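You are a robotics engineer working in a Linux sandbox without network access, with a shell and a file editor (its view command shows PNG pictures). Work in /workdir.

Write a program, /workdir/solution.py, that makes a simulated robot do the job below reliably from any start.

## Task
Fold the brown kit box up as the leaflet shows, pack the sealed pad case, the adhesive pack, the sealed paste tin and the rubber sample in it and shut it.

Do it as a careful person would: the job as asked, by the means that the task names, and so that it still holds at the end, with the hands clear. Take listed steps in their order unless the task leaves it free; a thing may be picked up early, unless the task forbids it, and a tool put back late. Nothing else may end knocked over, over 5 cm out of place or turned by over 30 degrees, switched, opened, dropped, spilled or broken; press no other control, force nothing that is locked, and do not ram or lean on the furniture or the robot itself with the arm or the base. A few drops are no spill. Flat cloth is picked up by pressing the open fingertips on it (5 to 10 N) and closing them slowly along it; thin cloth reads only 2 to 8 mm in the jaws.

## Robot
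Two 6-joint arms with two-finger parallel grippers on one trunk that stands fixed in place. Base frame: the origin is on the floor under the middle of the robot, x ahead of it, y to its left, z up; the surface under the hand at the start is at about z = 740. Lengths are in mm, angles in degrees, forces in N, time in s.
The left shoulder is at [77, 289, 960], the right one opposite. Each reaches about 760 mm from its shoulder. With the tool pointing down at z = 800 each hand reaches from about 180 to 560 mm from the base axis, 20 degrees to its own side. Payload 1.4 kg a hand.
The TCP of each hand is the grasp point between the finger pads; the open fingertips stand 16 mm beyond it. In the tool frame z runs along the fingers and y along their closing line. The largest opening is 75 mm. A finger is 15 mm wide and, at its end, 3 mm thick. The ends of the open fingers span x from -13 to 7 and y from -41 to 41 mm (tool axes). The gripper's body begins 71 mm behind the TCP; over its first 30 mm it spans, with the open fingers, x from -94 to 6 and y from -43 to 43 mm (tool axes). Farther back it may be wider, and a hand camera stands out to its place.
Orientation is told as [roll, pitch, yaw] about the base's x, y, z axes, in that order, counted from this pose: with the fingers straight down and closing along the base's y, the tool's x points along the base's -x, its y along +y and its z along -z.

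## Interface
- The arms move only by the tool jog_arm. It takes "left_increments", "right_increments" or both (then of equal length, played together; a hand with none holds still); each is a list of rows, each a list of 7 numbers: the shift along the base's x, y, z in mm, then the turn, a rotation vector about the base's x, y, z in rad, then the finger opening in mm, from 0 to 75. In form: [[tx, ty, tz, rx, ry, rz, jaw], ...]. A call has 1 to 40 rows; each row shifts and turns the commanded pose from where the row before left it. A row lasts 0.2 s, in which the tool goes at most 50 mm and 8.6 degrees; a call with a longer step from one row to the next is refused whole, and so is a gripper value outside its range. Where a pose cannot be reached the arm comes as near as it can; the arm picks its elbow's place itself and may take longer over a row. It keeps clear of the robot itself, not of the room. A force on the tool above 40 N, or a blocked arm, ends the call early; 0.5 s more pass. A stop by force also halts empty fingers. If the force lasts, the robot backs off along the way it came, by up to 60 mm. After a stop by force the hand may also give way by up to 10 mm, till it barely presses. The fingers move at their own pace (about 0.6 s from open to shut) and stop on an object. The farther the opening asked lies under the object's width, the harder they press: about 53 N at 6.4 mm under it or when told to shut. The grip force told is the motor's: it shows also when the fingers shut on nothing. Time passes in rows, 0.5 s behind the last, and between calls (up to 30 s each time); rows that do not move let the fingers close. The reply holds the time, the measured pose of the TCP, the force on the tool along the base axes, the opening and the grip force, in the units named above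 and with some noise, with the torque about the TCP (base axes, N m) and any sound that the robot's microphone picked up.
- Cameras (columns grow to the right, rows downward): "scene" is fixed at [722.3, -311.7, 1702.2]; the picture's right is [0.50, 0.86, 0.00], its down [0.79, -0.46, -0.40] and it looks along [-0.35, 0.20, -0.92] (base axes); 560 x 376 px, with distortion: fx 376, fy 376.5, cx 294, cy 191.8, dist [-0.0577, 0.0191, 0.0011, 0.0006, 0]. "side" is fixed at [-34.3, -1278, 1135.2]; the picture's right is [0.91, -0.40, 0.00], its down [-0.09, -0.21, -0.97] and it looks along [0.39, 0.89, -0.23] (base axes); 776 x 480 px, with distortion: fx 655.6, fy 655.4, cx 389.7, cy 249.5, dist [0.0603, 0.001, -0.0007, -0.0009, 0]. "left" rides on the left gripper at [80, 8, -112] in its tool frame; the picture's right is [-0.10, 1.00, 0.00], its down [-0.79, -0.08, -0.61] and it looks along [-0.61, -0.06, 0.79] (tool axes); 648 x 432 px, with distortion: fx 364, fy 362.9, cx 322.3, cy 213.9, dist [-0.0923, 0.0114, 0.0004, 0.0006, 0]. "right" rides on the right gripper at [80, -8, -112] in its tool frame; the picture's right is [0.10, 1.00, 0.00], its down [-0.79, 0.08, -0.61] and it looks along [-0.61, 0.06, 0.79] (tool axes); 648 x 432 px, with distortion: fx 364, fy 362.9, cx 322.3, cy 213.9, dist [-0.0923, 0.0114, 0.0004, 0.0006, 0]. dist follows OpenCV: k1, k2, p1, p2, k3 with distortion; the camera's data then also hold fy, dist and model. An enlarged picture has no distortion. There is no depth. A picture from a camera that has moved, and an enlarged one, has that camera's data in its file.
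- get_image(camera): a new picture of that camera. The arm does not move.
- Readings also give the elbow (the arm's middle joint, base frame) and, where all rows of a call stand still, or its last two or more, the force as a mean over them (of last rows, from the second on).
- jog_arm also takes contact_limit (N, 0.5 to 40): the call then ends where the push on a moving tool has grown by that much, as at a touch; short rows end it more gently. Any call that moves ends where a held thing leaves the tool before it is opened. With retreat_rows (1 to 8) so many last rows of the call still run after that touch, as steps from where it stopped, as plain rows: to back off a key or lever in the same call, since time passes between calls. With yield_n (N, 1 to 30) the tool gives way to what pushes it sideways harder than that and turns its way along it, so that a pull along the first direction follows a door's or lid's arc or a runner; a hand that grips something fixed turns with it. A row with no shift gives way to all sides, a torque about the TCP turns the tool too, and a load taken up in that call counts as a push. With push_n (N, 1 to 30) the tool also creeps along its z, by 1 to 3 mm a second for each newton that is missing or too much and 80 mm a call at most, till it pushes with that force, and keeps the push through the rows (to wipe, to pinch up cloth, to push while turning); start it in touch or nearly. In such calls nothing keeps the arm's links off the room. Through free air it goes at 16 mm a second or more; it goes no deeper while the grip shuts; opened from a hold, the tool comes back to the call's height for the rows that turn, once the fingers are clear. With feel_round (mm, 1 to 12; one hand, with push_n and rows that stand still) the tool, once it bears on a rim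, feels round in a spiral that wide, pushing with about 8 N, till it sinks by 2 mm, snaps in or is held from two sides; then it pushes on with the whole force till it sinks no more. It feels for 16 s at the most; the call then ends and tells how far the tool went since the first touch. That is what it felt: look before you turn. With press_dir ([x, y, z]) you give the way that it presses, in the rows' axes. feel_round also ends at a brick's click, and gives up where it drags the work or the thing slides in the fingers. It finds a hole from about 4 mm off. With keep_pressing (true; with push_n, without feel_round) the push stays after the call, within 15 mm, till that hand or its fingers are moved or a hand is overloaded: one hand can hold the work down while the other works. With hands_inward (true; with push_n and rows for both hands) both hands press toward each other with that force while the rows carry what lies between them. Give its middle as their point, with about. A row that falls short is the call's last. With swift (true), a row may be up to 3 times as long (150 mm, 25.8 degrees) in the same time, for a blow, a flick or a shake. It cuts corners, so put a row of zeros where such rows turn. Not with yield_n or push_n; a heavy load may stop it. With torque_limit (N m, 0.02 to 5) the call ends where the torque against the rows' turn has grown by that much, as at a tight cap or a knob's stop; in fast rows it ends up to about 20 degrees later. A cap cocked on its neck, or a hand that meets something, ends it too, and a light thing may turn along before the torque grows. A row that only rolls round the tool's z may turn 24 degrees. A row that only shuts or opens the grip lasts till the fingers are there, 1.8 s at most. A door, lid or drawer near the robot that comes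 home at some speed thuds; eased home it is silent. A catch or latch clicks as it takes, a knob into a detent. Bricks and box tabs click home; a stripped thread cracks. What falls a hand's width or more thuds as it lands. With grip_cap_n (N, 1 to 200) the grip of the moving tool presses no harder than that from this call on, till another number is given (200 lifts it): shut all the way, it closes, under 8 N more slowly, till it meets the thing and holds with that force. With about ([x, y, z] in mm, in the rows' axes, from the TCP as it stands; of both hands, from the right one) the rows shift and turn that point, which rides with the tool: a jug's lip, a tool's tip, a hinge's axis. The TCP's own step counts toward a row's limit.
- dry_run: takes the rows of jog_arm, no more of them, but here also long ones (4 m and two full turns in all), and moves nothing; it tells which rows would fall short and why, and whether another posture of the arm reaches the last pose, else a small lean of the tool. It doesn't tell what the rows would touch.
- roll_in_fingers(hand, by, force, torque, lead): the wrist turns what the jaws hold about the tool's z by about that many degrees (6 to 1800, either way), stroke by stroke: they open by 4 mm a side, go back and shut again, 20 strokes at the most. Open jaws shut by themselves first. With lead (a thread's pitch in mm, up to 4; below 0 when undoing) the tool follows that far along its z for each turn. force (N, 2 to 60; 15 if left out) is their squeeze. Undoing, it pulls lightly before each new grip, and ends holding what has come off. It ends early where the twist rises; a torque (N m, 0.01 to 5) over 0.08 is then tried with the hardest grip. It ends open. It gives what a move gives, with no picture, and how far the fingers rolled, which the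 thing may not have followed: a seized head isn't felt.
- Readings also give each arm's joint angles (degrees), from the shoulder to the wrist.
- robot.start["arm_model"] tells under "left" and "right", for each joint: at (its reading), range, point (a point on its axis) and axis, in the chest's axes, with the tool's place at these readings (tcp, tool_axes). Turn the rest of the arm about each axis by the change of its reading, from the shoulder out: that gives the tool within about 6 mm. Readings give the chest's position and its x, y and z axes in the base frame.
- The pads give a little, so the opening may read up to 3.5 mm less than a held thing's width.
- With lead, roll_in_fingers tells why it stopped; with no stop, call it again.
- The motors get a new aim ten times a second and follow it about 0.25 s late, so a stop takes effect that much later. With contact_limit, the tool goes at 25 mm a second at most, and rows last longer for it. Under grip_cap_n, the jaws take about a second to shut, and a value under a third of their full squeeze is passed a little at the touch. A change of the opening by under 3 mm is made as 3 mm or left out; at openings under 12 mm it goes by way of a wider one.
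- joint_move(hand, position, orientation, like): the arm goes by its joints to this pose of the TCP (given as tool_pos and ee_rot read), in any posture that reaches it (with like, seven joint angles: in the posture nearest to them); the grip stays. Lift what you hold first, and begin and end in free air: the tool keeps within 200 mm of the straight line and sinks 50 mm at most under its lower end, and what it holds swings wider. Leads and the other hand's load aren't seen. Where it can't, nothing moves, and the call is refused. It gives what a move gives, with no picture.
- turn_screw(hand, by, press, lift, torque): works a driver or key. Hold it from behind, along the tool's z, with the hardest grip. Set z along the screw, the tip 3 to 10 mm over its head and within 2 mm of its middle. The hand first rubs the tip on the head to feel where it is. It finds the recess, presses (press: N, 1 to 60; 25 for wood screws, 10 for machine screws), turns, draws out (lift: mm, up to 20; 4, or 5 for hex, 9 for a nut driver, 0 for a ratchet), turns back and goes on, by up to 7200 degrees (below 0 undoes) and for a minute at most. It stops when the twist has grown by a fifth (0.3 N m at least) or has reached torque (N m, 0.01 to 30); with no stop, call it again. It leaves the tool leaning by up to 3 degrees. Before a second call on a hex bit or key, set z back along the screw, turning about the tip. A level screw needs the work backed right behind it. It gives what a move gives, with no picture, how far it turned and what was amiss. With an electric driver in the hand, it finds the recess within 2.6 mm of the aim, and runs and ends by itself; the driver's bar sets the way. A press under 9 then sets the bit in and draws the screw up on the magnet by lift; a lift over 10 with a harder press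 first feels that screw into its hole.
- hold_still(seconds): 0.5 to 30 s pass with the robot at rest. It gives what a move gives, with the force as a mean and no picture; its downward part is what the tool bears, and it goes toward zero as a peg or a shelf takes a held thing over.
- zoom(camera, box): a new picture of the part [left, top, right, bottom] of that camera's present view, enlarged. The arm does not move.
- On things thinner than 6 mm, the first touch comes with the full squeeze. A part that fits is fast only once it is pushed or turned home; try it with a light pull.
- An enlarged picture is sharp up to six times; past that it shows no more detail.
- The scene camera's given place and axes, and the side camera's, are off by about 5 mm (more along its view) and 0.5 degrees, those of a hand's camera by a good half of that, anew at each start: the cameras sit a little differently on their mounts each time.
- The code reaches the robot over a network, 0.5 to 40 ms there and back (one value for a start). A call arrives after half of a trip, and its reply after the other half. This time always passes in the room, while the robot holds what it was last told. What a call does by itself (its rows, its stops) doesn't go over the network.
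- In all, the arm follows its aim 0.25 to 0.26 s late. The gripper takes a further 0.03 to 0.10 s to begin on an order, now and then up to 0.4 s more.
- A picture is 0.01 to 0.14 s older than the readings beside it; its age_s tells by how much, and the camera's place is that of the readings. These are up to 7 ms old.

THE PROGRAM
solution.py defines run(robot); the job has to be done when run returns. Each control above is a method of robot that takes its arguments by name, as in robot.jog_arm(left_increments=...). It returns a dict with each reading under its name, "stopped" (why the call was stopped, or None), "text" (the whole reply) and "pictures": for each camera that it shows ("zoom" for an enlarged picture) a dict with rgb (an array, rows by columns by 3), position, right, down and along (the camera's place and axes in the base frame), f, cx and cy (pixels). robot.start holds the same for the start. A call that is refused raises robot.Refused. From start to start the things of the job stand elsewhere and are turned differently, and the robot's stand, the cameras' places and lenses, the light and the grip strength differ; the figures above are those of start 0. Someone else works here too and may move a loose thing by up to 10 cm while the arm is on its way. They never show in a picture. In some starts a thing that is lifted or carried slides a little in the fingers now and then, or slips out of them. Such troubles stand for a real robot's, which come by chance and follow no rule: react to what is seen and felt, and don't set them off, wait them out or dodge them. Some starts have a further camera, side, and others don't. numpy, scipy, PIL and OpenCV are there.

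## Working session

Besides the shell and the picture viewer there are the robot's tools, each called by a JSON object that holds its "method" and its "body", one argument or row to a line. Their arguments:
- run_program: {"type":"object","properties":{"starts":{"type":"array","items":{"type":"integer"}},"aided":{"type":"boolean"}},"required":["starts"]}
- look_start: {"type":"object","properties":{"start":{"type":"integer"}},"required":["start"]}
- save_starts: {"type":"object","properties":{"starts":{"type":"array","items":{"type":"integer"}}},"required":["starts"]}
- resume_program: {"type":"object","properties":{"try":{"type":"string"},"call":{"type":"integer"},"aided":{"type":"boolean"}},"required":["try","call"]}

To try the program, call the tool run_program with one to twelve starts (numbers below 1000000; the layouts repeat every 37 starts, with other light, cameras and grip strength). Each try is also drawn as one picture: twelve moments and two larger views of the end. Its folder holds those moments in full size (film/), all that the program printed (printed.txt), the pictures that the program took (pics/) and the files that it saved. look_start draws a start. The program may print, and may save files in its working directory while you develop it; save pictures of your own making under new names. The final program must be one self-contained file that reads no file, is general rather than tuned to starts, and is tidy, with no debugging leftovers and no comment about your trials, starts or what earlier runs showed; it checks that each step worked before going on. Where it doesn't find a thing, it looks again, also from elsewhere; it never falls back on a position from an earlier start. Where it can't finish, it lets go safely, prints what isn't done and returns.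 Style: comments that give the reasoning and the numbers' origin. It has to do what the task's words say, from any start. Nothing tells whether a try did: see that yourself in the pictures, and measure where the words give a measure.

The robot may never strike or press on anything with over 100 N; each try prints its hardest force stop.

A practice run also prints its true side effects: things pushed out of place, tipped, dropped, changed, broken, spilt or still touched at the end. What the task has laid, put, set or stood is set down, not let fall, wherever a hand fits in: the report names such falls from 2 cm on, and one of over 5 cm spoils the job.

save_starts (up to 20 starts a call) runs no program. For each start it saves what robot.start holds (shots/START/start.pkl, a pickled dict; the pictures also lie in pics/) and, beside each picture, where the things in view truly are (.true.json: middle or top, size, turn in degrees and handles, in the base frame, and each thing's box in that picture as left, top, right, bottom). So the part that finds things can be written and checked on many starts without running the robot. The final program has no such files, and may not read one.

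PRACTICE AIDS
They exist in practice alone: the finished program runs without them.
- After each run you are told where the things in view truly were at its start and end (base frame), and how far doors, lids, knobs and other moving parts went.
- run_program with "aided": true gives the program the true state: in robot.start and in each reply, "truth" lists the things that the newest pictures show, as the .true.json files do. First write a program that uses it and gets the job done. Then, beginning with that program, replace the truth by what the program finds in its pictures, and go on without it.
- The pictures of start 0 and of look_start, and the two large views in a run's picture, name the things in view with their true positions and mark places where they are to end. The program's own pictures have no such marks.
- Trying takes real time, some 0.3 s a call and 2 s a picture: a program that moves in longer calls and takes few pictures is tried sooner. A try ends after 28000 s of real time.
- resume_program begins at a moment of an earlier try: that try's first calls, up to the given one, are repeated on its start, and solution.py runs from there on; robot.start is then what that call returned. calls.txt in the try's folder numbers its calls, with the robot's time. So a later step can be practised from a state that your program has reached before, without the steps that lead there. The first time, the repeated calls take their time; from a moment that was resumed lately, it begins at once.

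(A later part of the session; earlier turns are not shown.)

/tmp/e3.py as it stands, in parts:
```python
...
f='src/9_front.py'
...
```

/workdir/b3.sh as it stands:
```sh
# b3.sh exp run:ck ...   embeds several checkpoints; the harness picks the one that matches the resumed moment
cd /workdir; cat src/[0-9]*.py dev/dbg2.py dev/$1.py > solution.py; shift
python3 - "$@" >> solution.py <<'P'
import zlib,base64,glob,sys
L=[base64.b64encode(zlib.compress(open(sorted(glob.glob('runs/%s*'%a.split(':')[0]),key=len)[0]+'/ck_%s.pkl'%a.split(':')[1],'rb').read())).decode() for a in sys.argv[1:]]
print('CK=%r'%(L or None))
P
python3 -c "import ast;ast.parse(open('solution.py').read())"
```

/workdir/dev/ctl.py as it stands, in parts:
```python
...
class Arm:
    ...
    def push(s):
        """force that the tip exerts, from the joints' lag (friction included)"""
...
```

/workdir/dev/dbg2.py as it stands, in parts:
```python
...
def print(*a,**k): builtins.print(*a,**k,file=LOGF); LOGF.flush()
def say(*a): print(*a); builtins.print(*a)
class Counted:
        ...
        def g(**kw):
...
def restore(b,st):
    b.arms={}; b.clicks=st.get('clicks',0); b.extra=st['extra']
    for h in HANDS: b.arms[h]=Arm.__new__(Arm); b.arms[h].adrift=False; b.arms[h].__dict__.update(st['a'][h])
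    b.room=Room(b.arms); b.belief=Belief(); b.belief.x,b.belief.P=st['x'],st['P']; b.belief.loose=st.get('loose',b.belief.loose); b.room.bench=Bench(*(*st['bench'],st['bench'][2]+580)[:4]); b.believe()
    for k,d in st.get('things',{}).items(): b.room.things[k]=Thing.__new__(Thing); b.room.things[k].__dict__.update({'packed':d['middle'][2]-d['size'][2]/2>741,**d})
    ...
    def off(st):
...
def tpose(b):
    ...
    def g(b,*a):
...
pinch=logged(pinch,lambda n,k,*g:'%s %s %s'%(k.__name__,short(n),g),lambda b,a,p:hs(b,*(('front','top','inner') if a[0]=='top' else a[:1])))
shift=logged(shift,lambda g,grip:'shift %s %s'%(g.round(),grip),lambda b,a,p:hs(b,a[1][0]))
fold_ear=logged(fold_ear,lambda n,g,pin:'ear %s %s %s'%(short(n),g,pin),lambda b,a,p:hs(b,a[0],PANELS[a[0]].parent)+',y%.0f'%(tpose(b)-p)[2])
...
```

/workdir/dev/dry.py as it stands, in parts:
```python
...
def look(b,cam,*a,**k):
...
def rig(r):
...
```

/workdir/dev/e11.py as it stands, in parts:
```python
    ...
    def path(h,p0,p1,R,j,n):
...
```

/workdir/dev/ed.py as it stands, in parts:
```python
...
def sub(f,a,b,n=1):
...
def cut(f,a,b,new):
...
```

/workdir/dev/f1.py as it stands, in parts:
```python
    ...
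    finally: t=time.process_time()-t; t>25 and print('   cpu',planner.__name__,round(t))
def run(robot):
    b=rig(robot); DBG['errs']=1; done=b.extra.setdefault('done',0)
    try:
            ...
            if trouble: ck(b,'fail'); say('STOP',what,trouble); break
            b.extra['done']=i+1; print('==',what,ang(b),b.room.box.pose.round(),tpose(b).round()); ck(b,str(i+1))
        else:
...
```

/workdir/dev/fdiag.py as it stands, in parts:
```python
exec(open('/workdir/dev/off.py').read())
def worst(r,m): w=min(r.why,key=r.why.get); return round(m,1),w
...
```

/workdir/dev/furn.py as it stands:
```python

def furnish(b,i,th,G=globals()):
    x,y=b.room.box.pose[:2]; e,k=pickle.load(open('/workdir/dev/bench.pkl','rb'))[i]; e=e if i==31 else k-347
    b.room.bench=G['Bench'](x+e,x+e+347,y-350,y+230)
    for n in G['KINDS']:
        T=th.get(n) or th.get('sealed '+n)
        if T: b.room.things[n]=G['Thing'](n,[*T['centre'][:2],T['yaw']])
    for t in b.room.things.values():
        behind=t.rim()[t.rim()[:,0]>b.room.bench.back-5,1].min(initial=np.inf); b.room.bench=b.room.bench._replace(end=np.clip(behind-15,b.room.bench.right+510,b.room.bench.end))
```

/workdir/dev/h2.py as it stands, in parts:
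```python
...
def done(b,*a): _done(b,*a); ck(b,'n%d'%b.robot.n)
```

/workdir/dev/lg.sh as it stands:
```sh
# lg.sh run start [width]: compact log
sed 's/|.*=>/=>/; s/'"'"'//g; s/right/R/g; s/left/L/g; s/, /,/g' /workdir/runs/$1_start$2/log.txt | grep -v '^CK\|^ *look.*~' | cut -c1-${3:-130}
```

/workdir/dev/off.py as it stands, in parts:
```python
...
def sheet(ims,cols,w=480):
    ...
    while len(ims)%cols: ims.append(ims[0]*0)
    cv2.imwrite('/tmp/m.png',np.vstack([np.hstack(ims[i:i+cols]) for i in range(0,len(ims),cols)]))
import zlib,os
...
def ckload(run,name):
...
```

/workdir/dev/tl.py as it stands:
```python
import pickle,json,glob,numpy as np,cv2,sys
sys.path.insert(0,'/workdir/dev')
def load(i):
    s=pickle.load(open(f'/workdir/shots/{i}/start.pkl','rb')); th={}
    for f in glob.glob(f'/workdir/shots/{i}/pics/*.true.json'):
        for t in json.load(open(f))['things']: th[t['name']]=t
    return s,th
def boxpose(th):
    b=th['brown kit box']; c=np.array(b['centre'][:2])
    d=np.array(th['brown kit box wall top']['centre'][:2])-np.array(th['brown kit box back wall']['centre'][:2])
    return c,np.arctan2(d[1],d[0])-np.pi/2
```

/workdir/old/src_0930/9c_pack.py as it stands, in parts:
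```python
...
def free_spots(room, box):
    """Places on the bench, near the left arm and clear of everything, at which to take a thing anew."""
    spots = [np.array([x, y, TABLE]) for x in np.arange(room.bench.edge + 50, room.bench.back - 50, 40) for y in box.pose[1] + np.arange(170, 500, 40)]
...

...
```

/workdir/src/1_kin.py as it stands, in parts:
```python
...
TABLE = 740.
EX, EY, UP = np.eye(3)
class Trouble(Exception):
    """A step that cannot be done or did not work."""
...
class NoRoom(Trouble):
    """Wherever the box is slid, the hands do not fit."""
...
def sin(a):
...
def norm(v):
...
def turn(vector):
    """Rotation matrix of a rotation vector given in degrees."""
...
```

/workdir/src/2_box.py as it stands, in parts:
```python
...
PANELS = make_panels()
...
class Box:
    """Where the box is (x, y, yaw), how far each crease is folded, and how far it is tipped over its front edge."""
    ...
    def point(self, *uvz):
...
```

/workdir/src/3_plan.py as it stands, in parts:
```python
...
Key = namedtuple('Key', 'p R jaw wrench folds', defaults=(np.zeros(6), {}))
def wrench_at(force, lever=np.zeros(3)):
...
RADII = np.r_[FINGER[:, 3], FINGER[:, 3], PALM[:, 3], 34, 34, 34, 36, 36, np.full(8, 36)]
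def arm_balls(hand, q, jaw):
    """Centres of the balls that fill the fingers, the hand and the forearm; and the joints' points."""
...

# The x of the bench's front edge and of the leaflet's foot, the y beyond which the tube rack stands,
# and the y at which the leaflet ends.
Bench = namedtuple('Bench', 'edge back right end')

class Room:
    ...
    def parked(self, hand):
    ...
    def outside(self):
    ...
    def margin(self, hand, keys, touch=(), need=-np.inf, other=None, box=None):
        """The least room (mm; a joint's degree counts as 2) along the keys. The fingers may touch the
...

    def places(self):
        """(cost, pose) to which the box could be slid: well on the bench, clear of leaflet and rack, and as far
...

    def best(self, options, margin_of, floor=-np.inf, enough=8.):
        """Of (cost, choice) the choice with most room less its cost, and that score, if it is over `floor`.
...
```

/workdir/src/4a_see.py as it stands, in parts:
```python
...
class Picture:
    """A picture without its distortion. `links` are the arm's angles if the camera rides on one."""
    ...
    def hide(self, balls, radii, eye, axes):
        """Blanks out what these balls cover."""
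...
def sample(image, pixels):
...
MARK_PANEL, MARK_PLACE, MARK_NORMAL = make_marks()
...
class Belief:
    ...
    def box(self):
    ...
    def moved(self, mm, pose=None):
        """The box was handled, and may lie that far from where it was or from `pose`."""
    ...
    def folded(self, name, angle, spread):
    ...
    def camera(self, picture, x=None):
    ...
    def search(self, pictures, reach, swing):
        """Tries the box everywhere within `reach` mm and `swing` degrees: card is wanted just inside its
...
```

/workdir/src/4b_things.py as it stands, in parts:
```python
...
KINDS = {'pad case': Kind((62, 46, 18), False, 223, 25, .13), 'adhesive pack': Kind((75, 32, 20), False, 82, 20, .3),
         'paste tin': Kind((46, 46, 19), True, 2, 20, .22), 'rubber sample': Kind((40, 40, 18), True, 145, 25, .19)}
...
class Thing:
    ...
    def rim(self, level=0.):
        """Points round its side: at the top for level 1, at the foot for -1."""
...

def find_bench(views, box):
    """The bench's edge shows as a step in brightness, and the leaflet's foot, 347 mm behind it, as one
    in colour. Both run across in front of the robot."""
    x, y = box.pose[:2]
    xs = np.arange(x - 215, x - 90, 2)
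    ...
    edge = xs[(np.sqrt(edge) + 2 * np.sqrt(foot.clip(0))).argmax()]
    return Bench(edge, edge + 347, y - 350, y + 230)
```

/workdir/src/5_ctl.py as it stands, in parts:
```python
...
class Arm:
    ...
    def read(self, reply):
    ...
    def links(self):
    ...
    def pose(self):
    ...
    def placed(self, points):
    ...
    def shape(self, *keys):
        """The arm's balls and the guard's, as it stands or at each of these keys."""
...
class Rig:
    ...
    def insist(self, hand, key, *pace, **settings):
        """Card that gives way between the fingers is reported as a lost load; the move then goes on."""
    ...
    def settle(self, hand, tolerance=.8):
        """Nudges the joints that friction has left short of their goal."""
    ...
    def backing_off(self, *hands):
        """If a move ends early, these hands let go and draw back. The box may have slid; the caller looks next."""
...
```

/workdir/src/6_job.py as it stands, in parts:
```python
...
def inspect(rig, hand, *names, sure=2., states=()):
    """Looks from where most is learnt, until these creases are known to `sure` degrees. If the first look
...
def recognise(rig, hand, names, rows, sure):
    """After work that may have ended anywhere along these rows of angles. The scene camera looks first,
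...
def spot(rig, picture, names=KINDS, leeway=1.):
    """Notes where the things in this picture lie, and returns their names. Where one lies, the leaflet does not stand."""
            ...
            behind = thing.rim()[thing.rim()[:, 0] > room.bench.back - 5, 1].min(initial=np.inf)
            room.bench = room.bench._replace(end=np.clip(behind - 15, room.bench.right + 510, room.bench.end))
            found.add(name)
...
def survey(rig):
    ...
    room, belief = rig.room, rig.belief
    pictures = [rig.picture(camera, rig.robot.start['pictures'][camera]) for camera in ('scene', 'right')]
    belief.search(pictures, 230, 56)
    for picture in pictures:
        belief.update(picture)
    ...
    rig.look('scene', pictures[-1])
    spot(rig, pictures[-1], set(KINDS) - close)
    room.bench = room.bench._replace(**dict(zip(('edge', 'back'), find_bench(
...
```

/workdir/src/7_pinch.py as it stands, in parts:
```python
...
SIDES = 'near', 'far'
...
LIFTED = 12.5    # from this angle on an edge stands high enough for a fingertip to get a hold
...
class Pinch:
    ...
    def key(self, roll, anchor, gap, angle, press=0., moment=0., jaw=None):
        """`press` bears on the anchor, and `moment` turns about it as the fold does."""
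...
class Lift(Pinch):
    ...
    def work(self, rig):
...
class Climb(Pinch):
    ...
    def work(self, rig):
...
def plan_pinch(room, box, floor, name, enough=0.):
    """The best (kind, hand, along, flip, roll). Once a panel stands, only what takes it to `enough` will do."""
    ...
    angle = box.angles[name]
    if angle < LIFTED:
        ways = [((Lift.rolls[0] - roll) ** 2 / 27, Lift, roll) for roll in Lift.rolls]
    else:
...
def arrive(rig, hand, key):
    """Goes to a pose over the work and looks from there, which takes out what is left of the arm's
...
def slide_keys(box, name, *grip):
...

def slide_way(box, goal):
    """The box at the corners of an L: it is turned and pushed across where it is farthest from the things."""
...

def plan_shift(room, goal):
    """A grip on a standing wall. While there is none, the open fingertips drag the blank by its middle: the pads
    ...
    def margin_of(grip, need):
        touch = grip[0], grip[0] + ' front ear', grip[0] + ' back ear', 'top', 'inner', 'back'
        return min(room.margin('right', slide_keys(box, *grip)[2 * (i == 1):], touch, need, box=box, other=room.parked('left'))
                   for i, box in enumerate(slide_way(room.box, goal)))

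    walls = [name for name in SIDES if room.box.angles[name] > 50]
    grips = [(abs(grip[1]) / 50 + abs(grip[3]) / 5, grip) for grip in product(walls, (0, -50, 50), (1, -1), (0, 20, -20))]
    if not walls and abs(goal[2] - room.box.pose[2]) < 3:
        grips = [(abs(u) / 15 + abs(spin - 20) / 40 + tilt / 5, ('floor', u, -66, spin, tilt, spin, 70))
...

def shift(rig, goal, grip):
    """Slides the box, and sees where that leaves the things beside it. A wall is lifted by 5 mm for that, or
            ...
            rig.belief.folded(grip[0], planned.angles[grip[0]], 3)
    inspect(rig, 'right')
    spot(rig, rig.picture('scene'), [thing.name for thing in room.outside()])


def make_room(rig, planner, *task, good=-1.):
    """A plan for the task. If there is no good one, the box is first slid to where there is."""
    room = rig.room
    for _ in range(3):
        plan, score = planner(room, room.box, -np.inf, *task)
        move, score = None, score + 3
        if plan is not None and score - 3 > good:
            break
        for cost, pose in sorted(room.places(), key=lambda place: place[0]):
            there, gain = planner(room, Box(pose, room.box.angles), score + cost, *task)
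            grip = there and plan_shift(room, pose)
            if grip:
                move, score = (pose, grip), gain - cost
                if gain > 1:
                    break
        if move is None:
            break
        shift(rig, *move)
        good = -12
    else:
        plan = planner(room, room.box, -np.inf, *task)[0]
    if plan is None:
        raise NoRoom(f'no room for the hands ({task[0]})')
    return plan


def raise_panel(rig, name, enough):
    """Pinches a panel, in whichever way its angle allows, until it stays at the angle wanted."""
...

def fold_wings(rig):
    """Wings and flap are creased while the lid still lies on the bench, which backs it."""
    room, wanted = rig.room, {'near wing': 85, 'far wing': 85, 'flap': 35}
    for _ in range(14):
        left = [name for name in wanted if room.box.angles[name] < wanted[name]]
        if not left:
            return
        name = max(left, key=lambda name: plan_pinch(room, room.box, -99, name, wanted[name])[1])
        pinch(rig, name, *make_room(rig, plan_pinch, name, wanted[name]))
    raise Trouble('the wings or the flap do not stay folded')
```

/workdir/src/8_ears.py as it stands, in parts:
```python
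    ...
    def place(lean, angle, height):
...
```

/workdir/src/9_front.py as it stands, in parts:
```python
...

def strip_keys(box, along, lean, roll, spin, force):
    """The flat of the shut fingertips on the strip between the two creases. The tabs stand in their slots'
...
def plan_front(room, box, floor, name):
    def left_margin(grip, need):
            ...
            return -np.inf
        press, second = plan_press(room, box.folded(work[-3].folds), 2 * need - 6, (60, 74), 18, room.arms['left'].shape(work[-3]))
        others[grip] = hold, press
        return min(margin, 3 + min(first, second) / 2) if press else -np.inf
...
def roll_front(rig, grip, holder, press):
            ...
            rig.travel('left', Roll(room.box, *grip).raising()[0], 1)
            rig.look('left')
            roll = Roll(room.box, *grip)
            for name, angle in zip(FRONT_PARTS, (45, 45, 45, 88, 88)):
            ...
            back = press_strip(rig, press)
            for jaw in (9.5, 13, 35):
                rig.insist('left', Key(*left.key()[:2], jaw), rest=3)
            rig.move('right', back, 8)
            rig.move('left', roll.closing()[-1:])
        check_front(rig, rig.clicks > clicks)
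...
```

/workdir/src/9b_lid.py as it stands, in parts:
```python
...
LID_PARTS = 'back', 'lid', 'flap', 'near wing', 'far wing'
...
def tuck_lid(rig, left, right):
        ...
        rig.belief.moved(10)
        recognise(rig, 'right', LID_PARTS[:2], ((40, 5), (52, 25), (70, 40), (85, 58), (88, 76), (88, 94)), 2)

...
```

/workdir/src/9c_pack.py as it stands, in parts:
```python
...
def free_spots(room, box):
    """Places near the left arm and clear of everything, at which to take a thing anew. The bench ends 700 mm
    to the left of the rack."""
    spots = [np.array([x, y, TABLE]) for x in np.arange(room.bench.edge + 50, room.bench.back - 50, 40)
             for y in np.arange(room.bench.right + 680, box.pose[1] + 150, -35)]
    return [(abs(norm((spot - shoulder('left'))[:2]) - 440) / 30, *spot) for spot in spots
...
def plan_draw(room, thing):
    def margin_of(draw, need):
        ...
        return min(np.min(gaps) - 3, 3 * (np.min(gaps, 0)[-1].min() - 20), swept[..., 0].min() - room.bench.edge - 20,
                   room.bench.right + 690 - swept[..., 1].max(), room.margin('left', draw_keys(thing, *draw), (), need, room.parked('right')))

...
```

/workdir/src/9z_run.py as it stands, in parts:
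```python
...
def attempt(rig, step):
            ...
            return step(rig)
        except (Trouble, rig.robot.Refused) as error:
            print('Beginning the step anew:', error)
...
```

```bash
cd /workdir; cp -r src old/src_1330; cat dev/ed.py; cat > /tmp/e1.py <<'P'
exec(open('/workdir/dev/ed.py').read())
sub('4b_things','''def find_bench(views, box):
    """The bench's edge shows as a step in brightness, and the leaflet's foot, 347 mm behind it, as one
    in colour. Both run across in front of the robot."""
''','''def find_rack(views, box, edge):
    """Going right from the flap's end, the first y at which the bench is not seen to be bare. The rack's dark
    block stands 10 mm inside its board, which is as grey as the bench."""
    end = min(box.point(u, PANELS['flap'].outline[0, 1], 0)[1] for u in (-71, 71))
    ys = np.arange(end - 10, end - 110, -2)
    points = np.stack(np.broadcast_arrays(edge + np.arange(130, 270, 4)[:, None], ys, TABLE), -1)
    bare = np.zeros(len(ys), bool)
    for picture, eye, axes in views:
        pixels = picture.pixels(points, eye, axes)
        light, seen = sample(picture.light, pixels), sample(picture.free, pixels) > .99
        if seen.any():
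            bare |= (seen & (light > np.percentile(light[seen], 70) - .35)).mean(0) > .85
    return min(ys[np.argmin(np.r_[bare[:-1], False])] + 10, end - 5)


def find_bench(views, box):
    """The bench's edge shows as a step in brightness, and the leaflet's foot, 347 mm behind it, as one
    in colour. Both run across in front of the robot."""
''')
P
python3 /tmp/e1.py; cat > /tmp/o2.py <<'P'
exec(open('/workdir/dev/off.py').read())
ims=[];done=set()
for d in sorted(glob.glob('/workdir/runs/*_start*'),key=lambda d:-int(os.path.basename(d).split('_')[0])):
    s=int(d.split('start')[1]); i=s%37
    if i in done or not os.path.exists(d+'/ck_1.pkl') or not os.path.exists(d+'/log.txt'): continue
    fs=sorted(glob.glob(d+'/pics/*_scene.json'),key=lambda f:int(os.path.basename(f).split('_')[0])); fs=[f for f in fs if 'true' not in f]
    if len(fs)<2: continue
    try: b=ckload(os.path.basename(d),'1'); j=json.load(open(fs[1])); j['rgb']=cv2.imread(fs[1][:-4]+'png')[...,::-1]; pic=Picture('scene',j); eye,axes=b.belief.camera(pic)
    except Exception as e: continue
    done.add(i)
    for hand,arm in b.arms.items():
        balls=arm.placed(arm_balls(hand,(arm.links()+arm.cal[:6])[None],np.array([arm.gap]))[0][0]); pic.hide(balls,RADII+8,eye,axes)
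    B=b.room.bench; r=find_rack([(pic,eye,axes)],b.room.box,B.edge); yc=b.room.box.pose[1]
    xs=B.edge+np.arange(330,30,-2.); ys=yc-np.arange(280,500,2.)
    P=np.stack(np.broadcast_arrays(xs[:,None],ys,TABLE),-1); q=pic.pixels(P,eye,axes).astype(np.float32)
    im=cv2.remap(((np.exp(pic.logs)-12)*(.5+.5*pic.free[...,None])).clip(0,255).astype(np.uint8)[...,::-1].copy(),q[...,0],q[...,1],cv2.INTER_LINEAR)
    x=int((yc-280-r)/2); cv2.line(im,(x,0),(x,40),(0,0,255),1);cv2.line(im,(x,110),(x,150),(0,0,255),1)
    cv2.putText(im,'%d %.0f'%(i,r-yc),(4,12),0,.4,(0,0,255),1); ims.append(im)
while len(ims)%10: ims.append(ims[0]*0)
cv2.imwrite('/tmp/m.png',np.vstack([np.hstack(ims[i:i+10]) for i in range(0,len(ims),10)])); print(len(done))
P
python3 /tmp/o2.py
```

```text
def _p(f): return '/workdir/'+f if '.' in f else f'/workdir/src/{f}.py'
def sub(f,a,b,n=1):
    f=_p(f); s=open(f).read(); assert a in s,(f,a); open(f,'w').write(s.replace(a,b,n))
def cut(f,a,b,new):
    f=_p(f); s=open(f).read(); i=s.index(a); j=s.index(b,i) if b else len(s); open(f,'w').write(s[:i]+new+s[j:])
23
```

View /tmp/m.png

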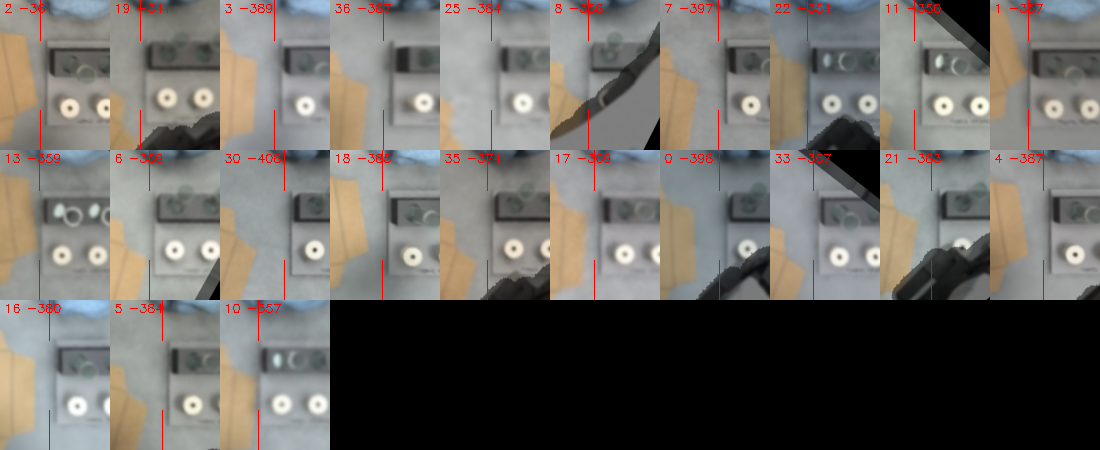

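```bash
cd /workdir; cat > /tmp/e1.py <<'P'
exec(open('/workdir/dev/ed.py').read())
cut('4b_things','def find_rack','def find_bench','''def find_rack(picture, eye, axes, box, edge):
    """Going right from the flap's end, the y up to which the bench is seen to be bare. The rack's board is as
    grey as the bench; its dark block stands 8 mm farther in, about 210 mm behind the bench's edge."""
    end = min(box.point(u, v, 0)[1] for u, v in PANELS['flap'].outline)
    ys = np.arange(end - 10, end - 110, -2)
    pixels = picture.pixels(np.stack(np.broadcast_arrays(edge + np.arange(160, 270, 4)[:, None], ys, TABLE), -1), eye, axes)
    light = np.where(sample(picture.free, pixels) > .99, sample(picture.light, pixels), 0)
    bare = (light > max(np.percentile(light, 80) - .35, 1)).mean(0) > .8
    return ys[np.argmin(np.r_[bare[:-1], False])] + 8


''')
sub('4b_things','''    in colour. Both run across in front of the robot."""''','''    in colour. Both run across in front of the robot. The last view is the scene camera's."""''')
sub('4b_things','return Bench(edge, edge + 347, y - 350, y + 230)','return Bench(edge, edge + 347, find_rack(*views[-1], box, edge), y + 230, y + 350)')
sub('3_plan','''# The x of the bench's front edge and of the leaflet's foot, the y beyond which the tube rack stands,
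# and the y at which the leaflet ends.
Bench = namedtuple('Bench', 'edge back right end')''','''# The x of the bench's front edge and of the leaflet's foot, the y beyond which the tube rack stands,
# and the ys at which the leaflet and the bench end.
Bench = namedtuple('Bench', 'edge back right end left')''')
sub('6_job',"np.clip(behind - 15, room.bench.right + 510, room.bench.end)","np.clip(behind - 15, room.bench.left - 190, room.bench.end)")
sub('6_job',"for camera in ('scene', 'right')]","for camera in ('right', 'scene')]")
sub('6_job',"belief.search(pictures, 230, 56)\n    for picture in pictures:","belief.search(pictures[::-1], 230, 56)\n    for picture in pictures[::-1]:")
cut('6_job',"    spot(rig, pictures[-1], set(KINDS) - close)",None,'''    room.bench = find_bench([(picture, *rig.belief.camera(picture)) for picture in pictures], room.box)._replace(end=room.bench.end)
    spot(rig, pictures[-1], set(KINDS) - close)
''')
sub('9c_pack','room.bench.right + 680','room.bench.left - 20')
sub('9c_pack','room.bench.right + 690','room.bench.left - 10')
sub('9c_pack','''at which to take a thing anew. The bench ends 700 mm
    to the left of the rack."""''','''at which to take a thing anew."""''')
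P
python3 /tmp/e1.py; sed -n 190,292p src/4a_see.py; cat dev/dry.py
```

```text
    def folded(self, name, angle, spread):
        i = self.PART['angles'][HINGES.index(name)]
        self.P[i], self.P[:, i] = 0, 0
        self.x[i], self.P[i, i] = angle, spread ** 2

    def locked(self, *names):
        """These creases are held square by the tabs from now on."""
        for name in names:
            self.folded(name, 89.5, .2)
            self.loose[HINGES.index(name)] = False

    def camera(self, picture, x=None):
        cal = (self.x if x is None else x)[self.PART[picture.camera]]
        if picture.links is None:
            return picture.position + cal[:3], turn(cal[3:]) @ picture.axes
        p, R = true_pose(picture.camera, picture.links, cal)
        place, axes = MOUNT[picture.camera]
        return p + R @ (place + cal[6:9]), R @ turn(cal[9:12]) @ axes

    def update(self, picture, tries=6):
        """Fits the box in a picture from several first guesses. A poor fit changes nothing."""
        def relative(x):
            (eye, axes), box = self.camera(picture, x), Box(x[self.PART['pose']])
            return box.local(eye) + TABLE * UP, box.axes.T @ axes

        eye, axes = relative(self.x)

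        def change_for(x):
            p, R = relative(x)
            return np.r_[p - eye, turn_of(R @ axes.T), (x - self.x)[self.PART['angles']]]

        def linear(x):
            H, at = np.zeros((len(self.NOISE), len(x))), change_for(x)
            H[6:, self.PART['angles']] = np.eye(len(HINGES))
            for i in np.r_[self.PART[picture.camera], self.PART['pose']]:
                H[:, i] = (change_for(x + .01 * np.eye(len(x))[i]) - at) / .01
            spread = H @ self.P @ H.T + np.diag(self.NOISE ** 2)
            return at, H, spread, self.P @ H.T @ np.linalg.inv(spread)

        if picture.links is not None:
            self.loosen(picture.camera, .025 * CAL_SPREAD)    # the errors change with the posture
        at, H, spread, gain = linear(self.x)
        draws = self.random.multivariate_normal(at, spread, 4 * tries) * 1.2
        fits = []
        for draw in np.r_[[at], np.stack([draws, -draws], 1).reshape(-1, len(at))]:
            fits.append(fit_edges(picture, eye, axes, self.x[self.PART['angles']], spread, draw))
            fit = max(fits, key=lambda one: one.score)
            if len(fits) >= tries and fit.share > .75:
                break
        if fit.share < GOOD_FIT:
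            return fit
        x = self.x + gain @ fit.change
        at, H, spread, gain = linear(x)
        self.x = self.x + gain @ (fit.change - at + H @ (x - self.x))
        self.P = self.P - gain @ (spread - np.linalg.inv(np.linalg.inv(spread) + fit.information)) @ gain.T
        self.P = (self.P + self.P.T) / 2
        return fit._replace(score=fit.score + self.cover(picture) / 300)    # a wall's area then counts like its outline

    def cover(self, picture):
        """How much more card than anything else (mm2) the picture shows where the box should be."""
        (eye, axes), box, covered = self.camera(picture), self.box(), np.zeros(picture.free.shape, np.uint8)
        for index, (R, t) in enumerate(box.frames().values()):
            rim = (MARK_PLACE[MARK_PANEL == index] + CARD / 2 * UP) @ R.T + t
            rim = rim[(rim - eye) @ axes[:, 2] > 20]
            if len(rim) > 2:
                cv2.fillPoly(covered, [picture.pixels(rim, eye, axes).round().astype(np.int32)], 1)
        return (picture.card() * covered).sum() * ((picture.position[2] - TABLE) / picture.f) ** 2

    def doubt_after(self, hand, key):
        """How unsure (mm and degrees) the box's place and creases would still be after a look from there."""
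        eye, axes = key.p + key.R @ MOUNT[hand][0], key.R @ MOUNT[hand][1]
        edges = visible_edges(self.box(), eye)
        free, z = in_sight((edges.point - eye) @ axes), (edges.point - eye) @ axes[:, 2]
        if (free & edges.wide).sum() < 35:
            return np.inf
        weight = free * np.where(edges.wide, 1, .3) / edge_noise(z / 340, edges.wide, edges.outline) ** 2 / 6
        place, _, yaw = np.diag(self.P)[self.PART['pose']]
        prior = np.r_[place + 4, place + 4, 4, .1, .1, yaw + .1, np.diag(self.P)[self.PART['angles']] + .04]
        after = np.diag(np.linalg.inv(np.diag(1 / prior) + edges.slope.T @ (edges.slope * weight[:, None])))
        return np.sqrt(after[:2].sum() / 2 + after[6:].sum())

    def search(self, pictures, reach, swing):
        """Tries the box everywhere within `reach` mm and `swing` degrees: card is wanted just inside its
        outline and none just outside."""
        box, views = self.box(), []
        for picture in pictures:
            eye, axes = self.camera(picture)
            edges = visible_edges(box, eye)
            point, across = edges.point[edges.wide][::4], edges.across[edges.wide][::4]
            points = box.local(np.concatenate([point - 14 * across, point - 35 * across, point + 14 * across]))
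            evidence = cv2.GaussianBlur(picture.card(), (0, 0), picture.f / 90)
            views.append((picture, eye, axes, evidence, points, np.repeat([.5, .5, -1], len(point))))
        pose = box.pose
        for mm, degrees, count in ((reach, swing, 29), (24, 6, 9)):
            line = np.linspace(-mm, mm, count)
            places = np.array([(pose[0] + x, pose[1] + y, TABLE) for x in line for y in line])
            yaws = pose[2] + np.linspace(-degrees, degrees, count)
            scores = np.array([sum(sample(evidence, picture.pixels(places[:, None] + points @ turn(yaw * UP).T, eye, axes))
                                   @ signs for picture, eye, axes, evidence, points, signs in views) for yaw in yaws])
            i, j = np.unravel_index(scores.argmax(), scores.shape)
            pose = np.array([*places[j, :2], yaws[i]])
        self.moved(14, pose)
# runs solution.py against a purely kinematic stand-in:  dry.py [layouts]
import runpy,numpy as np,sys,os,time
os.makedirs('/tmp/dry',exist_ok=True); os.chdir('/tmp/dry')
G=runpy.run_path('/workdir/solution.py')['run'].__globals__
exec(open('/workdir/dev/tl.py').read())
exec(open('/workdir/dev/furn.py').read())
class Fake:
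    Refused=KeyboardInterrupt
    def __init__(s): s.start={}; s.b=None; s.t=0; s.w=2.2
    def rep(s):
        d={'stopped':None,'time_s':s.t}
        for h,a in s.b.arms.items():
            p,R=G['fk'](h,a.goal)[:2]; d[h+'_tool_pos']=p-R@G['TIP']; d[h+'_ee_rot']=G['Rotation'].from_matrix(R@G['DOWN'].T).as_euler('xyz',degrees=True); d[h+'_finger_gap']=(a.jaw+3*(a.jaw<7)) if a.jaw else s.w; d[h+'_grip_force']=0
            d[h+'_contact_force']=[0,0,0]; d[h+'_joint angles']=[0]*7
        s.b.clicks+=1
        return d
    def jog_arm(s,**k): s.t+=.5+.2*max(len(v) for n,v in k.items() if 'incr' in n); return s.rep()
    def joint_move(s,**k): return s.rep()
    def hold_still(s,seconds): s.t+=seconds; return s.rep()
def look(b,cam,*a,**k):
    b.belief.P*=1e-6; b.believe(); return G['Fit'](0,0,0,1.,np.zeros(15,bool))
rig0=G['rig']
def rig(r):
    if G['CK']: b=rig0(r)
    else:
        s,th=load(LAYOUT); c,y=boxpose(th); r.start=s; b=G['Rig'](G['Counted'](r,0)); b.belief.moved(0,[*c,G['wrap'](np.degrees(y))]); b.believe(); furnish(b,LAYOUT,th,G); f.b=b; b.extra={'done':1}
        for h in G['HANDS']: b.travel(h,G['PARK'][h])
    f.b=b; return b
c0=G['carry']
def carry(b,thing,sure,hand,tilt,width,*a):
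    f.w=width
    try: return c0(b,thing,sure,hand,tilt,width,*a)
    finally: f.w=2.2
def attempt(b,step):
    for i in range(3):
        try: return step(b)
        except G['NoRoom'] as e: err=e; print('[put_aside]',end=' '); G['put_aside'](b)
        except G['Trouble'] as e: return e
    return err
G.update(rig=rig,carry=carry,attempt=attempt,hinges=lambda b,now=False:dict(b.room.box.angles),ck=lambda b,n:None,zoom_at=lambda *a:None,dump=lambda:None,spot=lambda b,p,names=(),l=1:set(names)&set(b.room.things),tthing=lambda b,n:0)
G['LAST']=int(os.environ.get('LAST',9)); G['Rig'].look=look; G['Rig'].picture=G['Rig'].glance=lambda *a:None
lw=G['Lift'].work
def work(s,b): lw(s,b); b.belief.folded(s.name,15,3)
G['Lift'].work=work
for LAYOUT in map(int,sys.argv[1:] or [16]):
    G['LOGF']=open('log%d.txt'%LAYOUT,'w'); print(LAYOUT,end=' '); t=time.time(); f=Fake(); G['run'](f); print('   cpu %.0f sim %.0f'%(time.time()-t,f.t),flush=True)
```

```bash
cd /workdir; cat > /tmp/e1.py <<'P'
exec(open('/workdir/dev/ed.py').read())
cut('3_plan','    def places(self):','    def best(self','''    def secure(self):
        """Whether the box lies so far from the bench's edges that a try may go wrong there."""
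        return self.box.pose[0] > self.bench.edge + 25 and self.box.pose[1] < self.bench.left - 170

    def places(self):
        """(cost, way) by which the box could be slid: well on the bench, clear of leaflet and rack, and as far
        to the left as the things there allow, or part of that way. Fingers need room between walls and things.
        It is turned and pushed across as far from the things as the way goes, if the lid clears the rack there."""
        def leftmost(x, yaw):
            apart = (things[:, None] - rims[rims[:, 1] > 0] @ turn(yaw * UP).T).reshape(-1, 3)
            return min(apart[np.abs(apart[:, 0] - x) < 10, 1].min(initial=np.inf) - 5, self.bench.left - 200)

        frames, now = Box([0, 0, 0], self.box.angles).frames(), self.box.pose
        rims = [MARK_PLACE[MARK_PANEL == i] @ R.T + t for i, (R, t) in enumerate(frames.values())]
        rims = np.concatenate(rims + [[(u, 136, 0) for u in range(-130, 131, 13)]])
        things = np.concatenate([thing.rim() for thing in self.outside()] + [np.full((1, 3), 1e4)])
        overlap = max(now[1] - leftmost(*now[::2]), 0)
        for yaw in [yaw for yaw in (0, -12, 10, -24) if abs(yaw - now[2]) > 3] + [now[2]]:
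            turning = np.array([rims @ turn(on_way * UP).T for on_way in np.linspace(now[2], yaw, 9)])
            nearest = max(self.bench.edge + 50 - 70 * min(sin(yaw), 0), 320)
            farthest, rights = self.bench.back - 6 - turning[-1, :, 0].max(), self.bench.right - turning[..., 1].min(1)
            for x in np.linspace(nearest, farthest, max(int(farthest - nearest) // 20 + 2, 0)):
                lefts = [leftmost(*on_way) for on_way in np.linspace(now[::2], [x, yaw], 9)]
                for y in {min(max(y, rights[-1]), lefts[-1]) for y in np.arange(lefts[-1], rights[-1] - 50, -50)}:
                    across = max(min(y, now[1]), rights.max() - 3)
                    way = np.array([now, [now[0], across, now[2]], [x, across, yaw], [x, y, yaw]])
                    legs, nudge = norm(np.diff(way, axis=0) * [1, 1, 2]), max(across - min(lefts) - overlap, 0)
                    if y > rights[-1] - 3 and nudge < 15 and legs.sum() > 12:
                        yield legs.sum() / 55 + abs(yaw) / 6 + nudge / 8, way[1:][np.r_[legs[1:] > 3, True] & (legs.cumsum() > 3)]

''')
cut('7_pinch','def slide_way','def plan_shift','')
sub('7_pinch','def plan_shift(room, goal):','def plan_shift(room, way):')
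sub('7_pinch','''        return min(room.margin('right', slide_keys(box, *grip)[2 * (i == 1):], touch, need, box=box, other=room.parked('left'))
                   for i, box in enumerate(slide_way(room.box, goal)))

''','''        return min(room.margin('right', slide_keys(box, *grip)[2 * (0 < i < len(way)):], touch, need, box=box, other=room.parked('left'))
                   for i, box in enumerate([room.box] + [Box(pose, room.box.angles) for pose in way]))

''')
sub('7_pinch','abs(goal[2] - room.box.pose[2]) < 3','abs(way[-1][2] - room.box.pose[2]) < 3')
cut('7_pinch','def shift(rig','    inspect(rig, \'right\')\n    spot','''def shift(rig, way, grip):
    """Slides the box, and sees where that leaves the things beside it. A wall is lifted by 5 mm for that, or
    card that overhangs the bench would catch on its edge. An arm that is held back eases before it lets go."""
    room, arm, planned, by_wall = rig.room, rig.arms['right'], rig.room.box, grip[0] in SIDES
    if arrive(rig, 'right', slide_keys(planned, *grip)[0]):
        keys = slide_keys(room.box, *grip)
        with rig.backing_off('right'):
            rig.move('right', keys[1:2])
            rig.move('right', keys[2:], 4, rest=3)
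            if not by_wall or 1 < arm.gap < 5:
                for pose in way:
                    start, keys = keys[3], slide_keys(Box(pose, room.box.angles), *grip)
                    leg = keys[3].p - start.p
                    rub = wrench_at(-.3 * start.wrench[2] * leg / max(norm(leg), 10))
                    rig.move('right', [key._replace(p=key.p + 5 * by_wall * UP, wrench=key.wrench + rub) for key in (start, keys[3])], 6)
                    rig.belief.moved(0, pose)
                if by_wall:
                    rig.move('right', keys[3:], 3)
                    rig.settle('right', 3)
                    short = (arm.pose()[0] - keys[3].p) * [1, 1, 0]
                    if norm(short) > 6:
                        keys = [key._replace(p=key.p + short) for key in keys]
                        rig.move('right', keys[3:], 6)
            rig.move('right', keys[1:2], 6, rest=1, grip_cap_n=200)
            rig.move('right', keys[:1])
        rig.belief.moved(12)
        if by_wall:
            rig.belief.folded(grip[0], planned.angles[grip[0]], 3)
''')
cut('7_pinch','def make_room','def raise_panel','''def make_room(rig, planner, *task, good=-1.):
    """A plan for the task. If there is no good one, the box is first slid to where there is."""
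    room = rig.room
    for slid in range(4):
        plan, score = planner(room, room.box, -np.inf, *task) if room.secure() else (None, -np.inf)
        if slid == 3 or plan is not None and score > (-12 if slid else good):
            break
        move, score = None, score + 3
        for cost, way in sorted(room.places(), key=lambda place: place[0]):
            there, gain = planner(room, Box(way[-1], room.box.angles), score + cost, *task)
            grip = there and plan_shift(room, way)
            if grip:
                move, score = (way, grip), gain - cost
                if gain > 1:
                    break
        if move is None:
            break
        shift(rig, *move)
    if plan is None:
        raise NoRoom(f'no room for the hands ({task[0]})')
    return plan


''')
sub('7_pinch',"    if angle < LIFTED:\n","    if angle < LIFTED or name == 'top':\n")
cut('7_pinch','def fold_wings',None,'''def fold_wings(rig):
    """Wings and flap are creased while the lid still lies on the bench, which backs it. A wing that stands out
    by 7 degrees lands on the side wall, and a look may be off by 4; so square is wanted, and 85 will only just do."""
    room, wanted = rig.room, {'near wing': 90, 'far wing': 90, 'flap': 35}
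    for _ in range(16):
        left = [name for name in wanted if room.box.angles[name] < wanted[name]]
        if not left:
            return
        name = max(left, key=lambda name: plan_pinch(room, room.box, -99, name, wanted[name])[1])
        nearly = room.box.angles[name] >= 85
        with suppress(*[NoRoom] * nearly):
            pinch(rig, name, *make_room(rig, plan_pinch, name, wanted[name]))
        wanted[name] -= 2.5 * nearly
    raise Trouble('the wings or the flap do not stay folded')
''')
sub('9_front','''def strip_keys''','''def second_press(box, clamp):
    """Tabs that fit tightly need more than one arm's push. The left hand adds its own, over the double wall
    whose middle it felt as it clamped it there."""
    p = clamp.p * [1, 1, 0] - 2 * box.axes[:, 1] + (TABLE + 59) * UP
    high = Key(p + 30 * UP, clamp.R, 0)
    return ([high._replace(jaw=35), high, Key(p + 6 * UP, clamp.R, 0)]
            + [Key(p, clamp.R, 0, wrench_at(-push * UP)) for push in (3, 22, 3)] + [high])


def strip_keys''')
sub('9_front',"room.arms['left'].shape(work[-3]))","\n                                   room.arms['left'].shape(work[-3], *second_press(box, work[-3])[1:5:3]))")
sub('9_front',"(60, 74), 18, \n","(60, 74), 18,\n")
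sub('9_front','''            for jaw in (9.5, 13, 35):
                rig.insist('left', Key(*left.key()[:2], jaw), rest=3)
            rig.move('right', back, 8)
''','''            second = second_press(room.box, left.key()._replace(p=left.pose()[0]))
            for jaw in (9.5, 13, 35):
                rig.insist('left', Key(*left.key()[:2], jaw), rest=3)
            if rig.clicks == clicks:
                rig.move('left', second[:2], rest=3)
                rig.move('left', second[2:3], 6, rest=1)
                rig.settle('left')
                rig.move('left', second[3:5], 4, rest=4)
                rig.move('left', second[5:], 8)
            rig.move('right', back, 8)
''')
sub('9b_lid','''            rig.look('left')
            if room.box.angles['lid'] < 50:''','''            if not rig.look('left') or room.box.angles['lid'] < 50:''')
sub('9b_lid','''        recognise(rig, 'right', LID_PARTS[:2], ((40, 5), (52, 25), (70, 40), (85, 58), (88, 76), (88, 94)), 2)''','''    recognise(rig, 'right', LID_PARTS[:2], ((40, 5), (52, 25), (70, 40), (85, 58), (88, 76), (88, 94)), 2)''')
sub('9z_run',"except (Trouble, rig.robot.Refused) as error:","except Exception as error:    # whatever it was, the hands have to let go")
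sub('dev/dbg2.py',"(g.round(),grip)","(g[-1].round(),grip)")
sub('dev/dbg2.py',"Bench(*(*st['bench'],st['bench'][2]+580)[:4])","Bench(*(*st['bench'],st['bench'][2]+700)[:5])")
sub('dev/off.py',"Bench(*(*st['bench'],st['bench'][2]+580)[:4])","Bench(*(*st['bench'],st['bench'][2]+700)[:5])")
P
python3 /tmp/e1.py; grep -h -A4 "^tuck_lid" runs/10[12]_start*/log.txt | grep -c "left FAILED"; grep -A4 "^tuck_lid" runs/10[12]_start*/log.txt | grep "FAILED" | cut -c1-100; for s in 76 77 80 81 82 87 93 96 99 110; do echo -n "$s "; sh dev/lg.sh 102 $s 400 | sed -n '/^tuck_lid/,$p' | sed 's/   look[^|]*$//' | tr '\n' ' ' | sed 's/== shut.*//; s/  */ /g' | cut -c1-420; echo; done
```

```text
5
runs/102_start38/log.txt-l0 44,21,67 | r58 91,40,67 | l0 91,40,67 |    look 768 left FAILED lid:60/2
runs/102_start38/log.txt-l58 64,21,77 | l58 66,23,67 |    look 772 left FAILED lid:60/23~3 back:89/6
runs/102_start38/log.txt-l58 56,20,90 | l58 56,20,67 | r58 45,20,67 |    look 779 scene FAILED top:9
runs/102_start38/log.txt-l0 32,29,67 | r59 89,42,58 | l0 90,41,58 |    look 794 left FAILED lid:60/2
runs/102_start38/log.txt-l58 50,28,67 |    look 798 left FAILED 
runs/102_start38/log.txt-       look 824 left FAILED 
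76 tuck_lid -15 -15 n703 [418. -12. 3.] l0 39,-0,52 | r58 90,58,52 | l0 90,58,52 | l58 90,59,52 | l58 88,71,97 | l58 88,93,87 | l58 88,93,87 | r58 88,93,87 | => 88,93,87 d 1 -1 0 t1360 

77 tuck_lid -15 -15 n592 [403. -32. -1.] l0 40,3,53 | r58 91,62,52 | l0 90,62,52 | l58 90,61,52 | l58 89,70,103 | l58 88,93,87 | l58 88,93,87 | r58 88,93,87 | => 88,93,87 d 1 1 0 t1187 

80 tuck_lid -15 -15 n650 [411. 3. 1.] l0 38,-1,52 | r58 90,59,52 | l0 90,60,52 | l58 90,60,52 | l58 88,72,97 | l58 88,93,86 | l58 88,93,86 | r58 88,93,86 | => 88,93,86 d 1 0 0 t1312 

81 tuck_lid -28 -15 n731 [ 392. -128. 1.] l0 38,3,40 | r58 91,63,40 | l0 90,63,40 | l59 90,63,40 | l59 89,75,91 | l59 88,94,85 | l59 88,94,85 | r58 88,94,85 | => 88,94,85 d 1 0 -1 t1572 

82 tuck_lid -15 -15 n1580 [389. -46. 2.] l0 40,3,51 | r59 90,56,51 | l0 90,56,51 | l58 90,59,51 | l58 88,72,90 | l58 88,94,86 | l58 88,94,86 | r59 88,94,86 | => 88,94,86 d 1 1 0 t4295 

87 tuck_lid -15 -15 n789 [ 378. -118. -0.] l0 38,4,43 | r58 90,62,44 | l0 90,62,44 | l58 90,62,45 | l58 90,71,100 | l58 88,94,86 | l58 88,94,86 | r58 88,94,86 | => 88,94,86 d 0 -1 0 t1687 

93 tuck_lid -28 -15 n834 [ 398. -136. -0.] l0 39,-1,48 | r59 90,54,48 | l0 90,54,48 | l58 90,61,48 | l58 87,72,98 | l58 88,94,86 | l58 88,94,85 | r59 88,94,85 | => 88,94,85 d 2 -2 -1 t1676 

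96 tuck_lid 0 0 n672 [ 319. -121. 2.] l0 38,-1,46 | r58 90,58,46 | l0 90,57,46 | l58 90,60,46 | l58 90,68,98 | l58 90,92,89 | l58 90,92,89 | r59 88,94,86 | => 88,94,86 d 0 2 -1 t1370 

99 tuck_lid -28 -15 n760 [449. -91. -2.] l0 38,-1,48 | r58 90,57,48 | l0 90,57,48 | l57 90,60,48 | l57 90,74,90 | l57 88,93,87 | l57 88,93,87 | r58 88,93,87 | => 88,93,87 d 0 1 0 t1607 

110 tuck_lid -28 -15 n860 [ 393. -145. -1.] l0 37,4,49 | r58 90,65,49 | l0 90,65,49 | l58 90,64,49 | l58 90,74,95 | l58 88,94,86 | l58 88,94,86 | r58 88,94,85 | => 88,94,85 d 2 1 -1 t1802 
```

```bash
cd /workdir; cat > /tmp/e1.py <<'P'
exec(open('/workdir/dev/ed.py').read())
sub('7_pinch','''        with suppress(*[NoRoom] * nearly):
            pinch(rig, name, *make_room(rig, plan_pinch, name, wanted[name]))
''','''        try:
            pinch(rig, name, *make_room(rig, plan_pinch, name, wanted[name]))
        except NoRoom:
            if not nearly:
                raise
''')
sub('dev/furn.py',"y-350,y+230)","y+RACK.get(i,min(b.room.box.point(u,-348,0)[1] for u in (-71,71))-y-10),y+230,y+350)")
sub('dev/furn.py',"b.room.bench.right+510","b.room.bench.left-190")
sub('dev/f1.py',"def run(robot):","""def shown(f):
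    def g(b):
        try: return f(b)
        except Trouble: raise
        except Exception: say(traceback.format_exc()[-700:]); raise
    return g
STEPS=[(n,shown(f)) for n,f in STEPS]
def run(robot):""")
sub('dev/f1.py',"tpose(b).round()); ck","tpose(b).round(),np.round(b.room.bench) if i==0 else ''); ck")
P
python3 /tmp/e1.py; sed -i 's/r=find_rack(\[(pic,eye,axes)\],b.room.box,B.edge)/r=find_rack(pic,eye,axes,b.room.box,B.edge); RK[i]=round(r-b.room.box.pose[1])/; s/^ims=\[\];done=set()/ims=[];done=set();RK={}/; s/print(len(done))/print(RK); open("\/workdir\/dev\/furn.py","a").write("RACK=%r\\n"%RK)/' /tmp/o2.py; python3 /tmp/o2.py; cat dev/dryall.sh; sh b3.sh f1; time sh dev/dryall.sh 9 19 11 8 1
```

```text
{2: -363, 19: -342, 3: -391, 36: -387, 25: -385, 8: -355, 7: -399, 22: -351, 11: -352, 1: -354, 13: -356, 6: -362, 30: -410, 18: -387, 35: -376, 17: -371, 0: -400}
# dryall.sh LAST layouts...   two processes; summary in /tmp/dry/out{0,1}.txt
cd /workdir; L=$1; shift; A=""; B=""; i=0
for x in "$@"; do if [ $((i%2)) = 0 ]; then A="$A $x"; else B="$B $x"; fi; i=$((i+1)); done
export OMP_NUM_THREADS=1 OPENBLAS_NUM_THREADS=1
LAST=$L python3 dev/dry.py $A > /tmp/dry/out0.txt 2>&1 &
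LAST=$L python3 dev/dry.py $B > /tmp/dry/out1.txt 2>&1
wait; cat /tmp/dry/out0.txt /tmp/dry/out1.txt | tr '\n' ' ' | sed 's/DONE [^c]*cpu/ok cpu/g; s/sim \([0-9]*\) /sim \1\n/g' | cut -c1-400
19 [put_aside] DONE front=90 top=90 inner=90 back=87 lid=88 flap=75 near=90 nfe=90 nbe=94 nw=95 far=90 ffe=90 fbe=94 fw=95    cpu 72 sim 1112
8 DONE front=90 top=90 inner=90 back=87 lid=88 flap=75 near=90 nfe=90 nbe=94 nw=96 far=90 ffe=90 fbe=94 fw=92    cpu 47 sim 991
11 DONE front=90 top=90 inner=90 back=87 lid=88 flap=75 near=90 nfe=90 nbe=94 nw=96 far=90 ffe=90 fbe=94 fw=96    cpu 71 sim 1072
1 DONE front=90 top=90 inner=90 back=87 lid=88 flap=75 near=90 nfe=90 nbe=94 nw=94 far=90 ffe=90 fbe=94 fw=96    cpu 84 sim 1092
real	2m35.722s
user	4m31.740s
sys	0m0.593s
```

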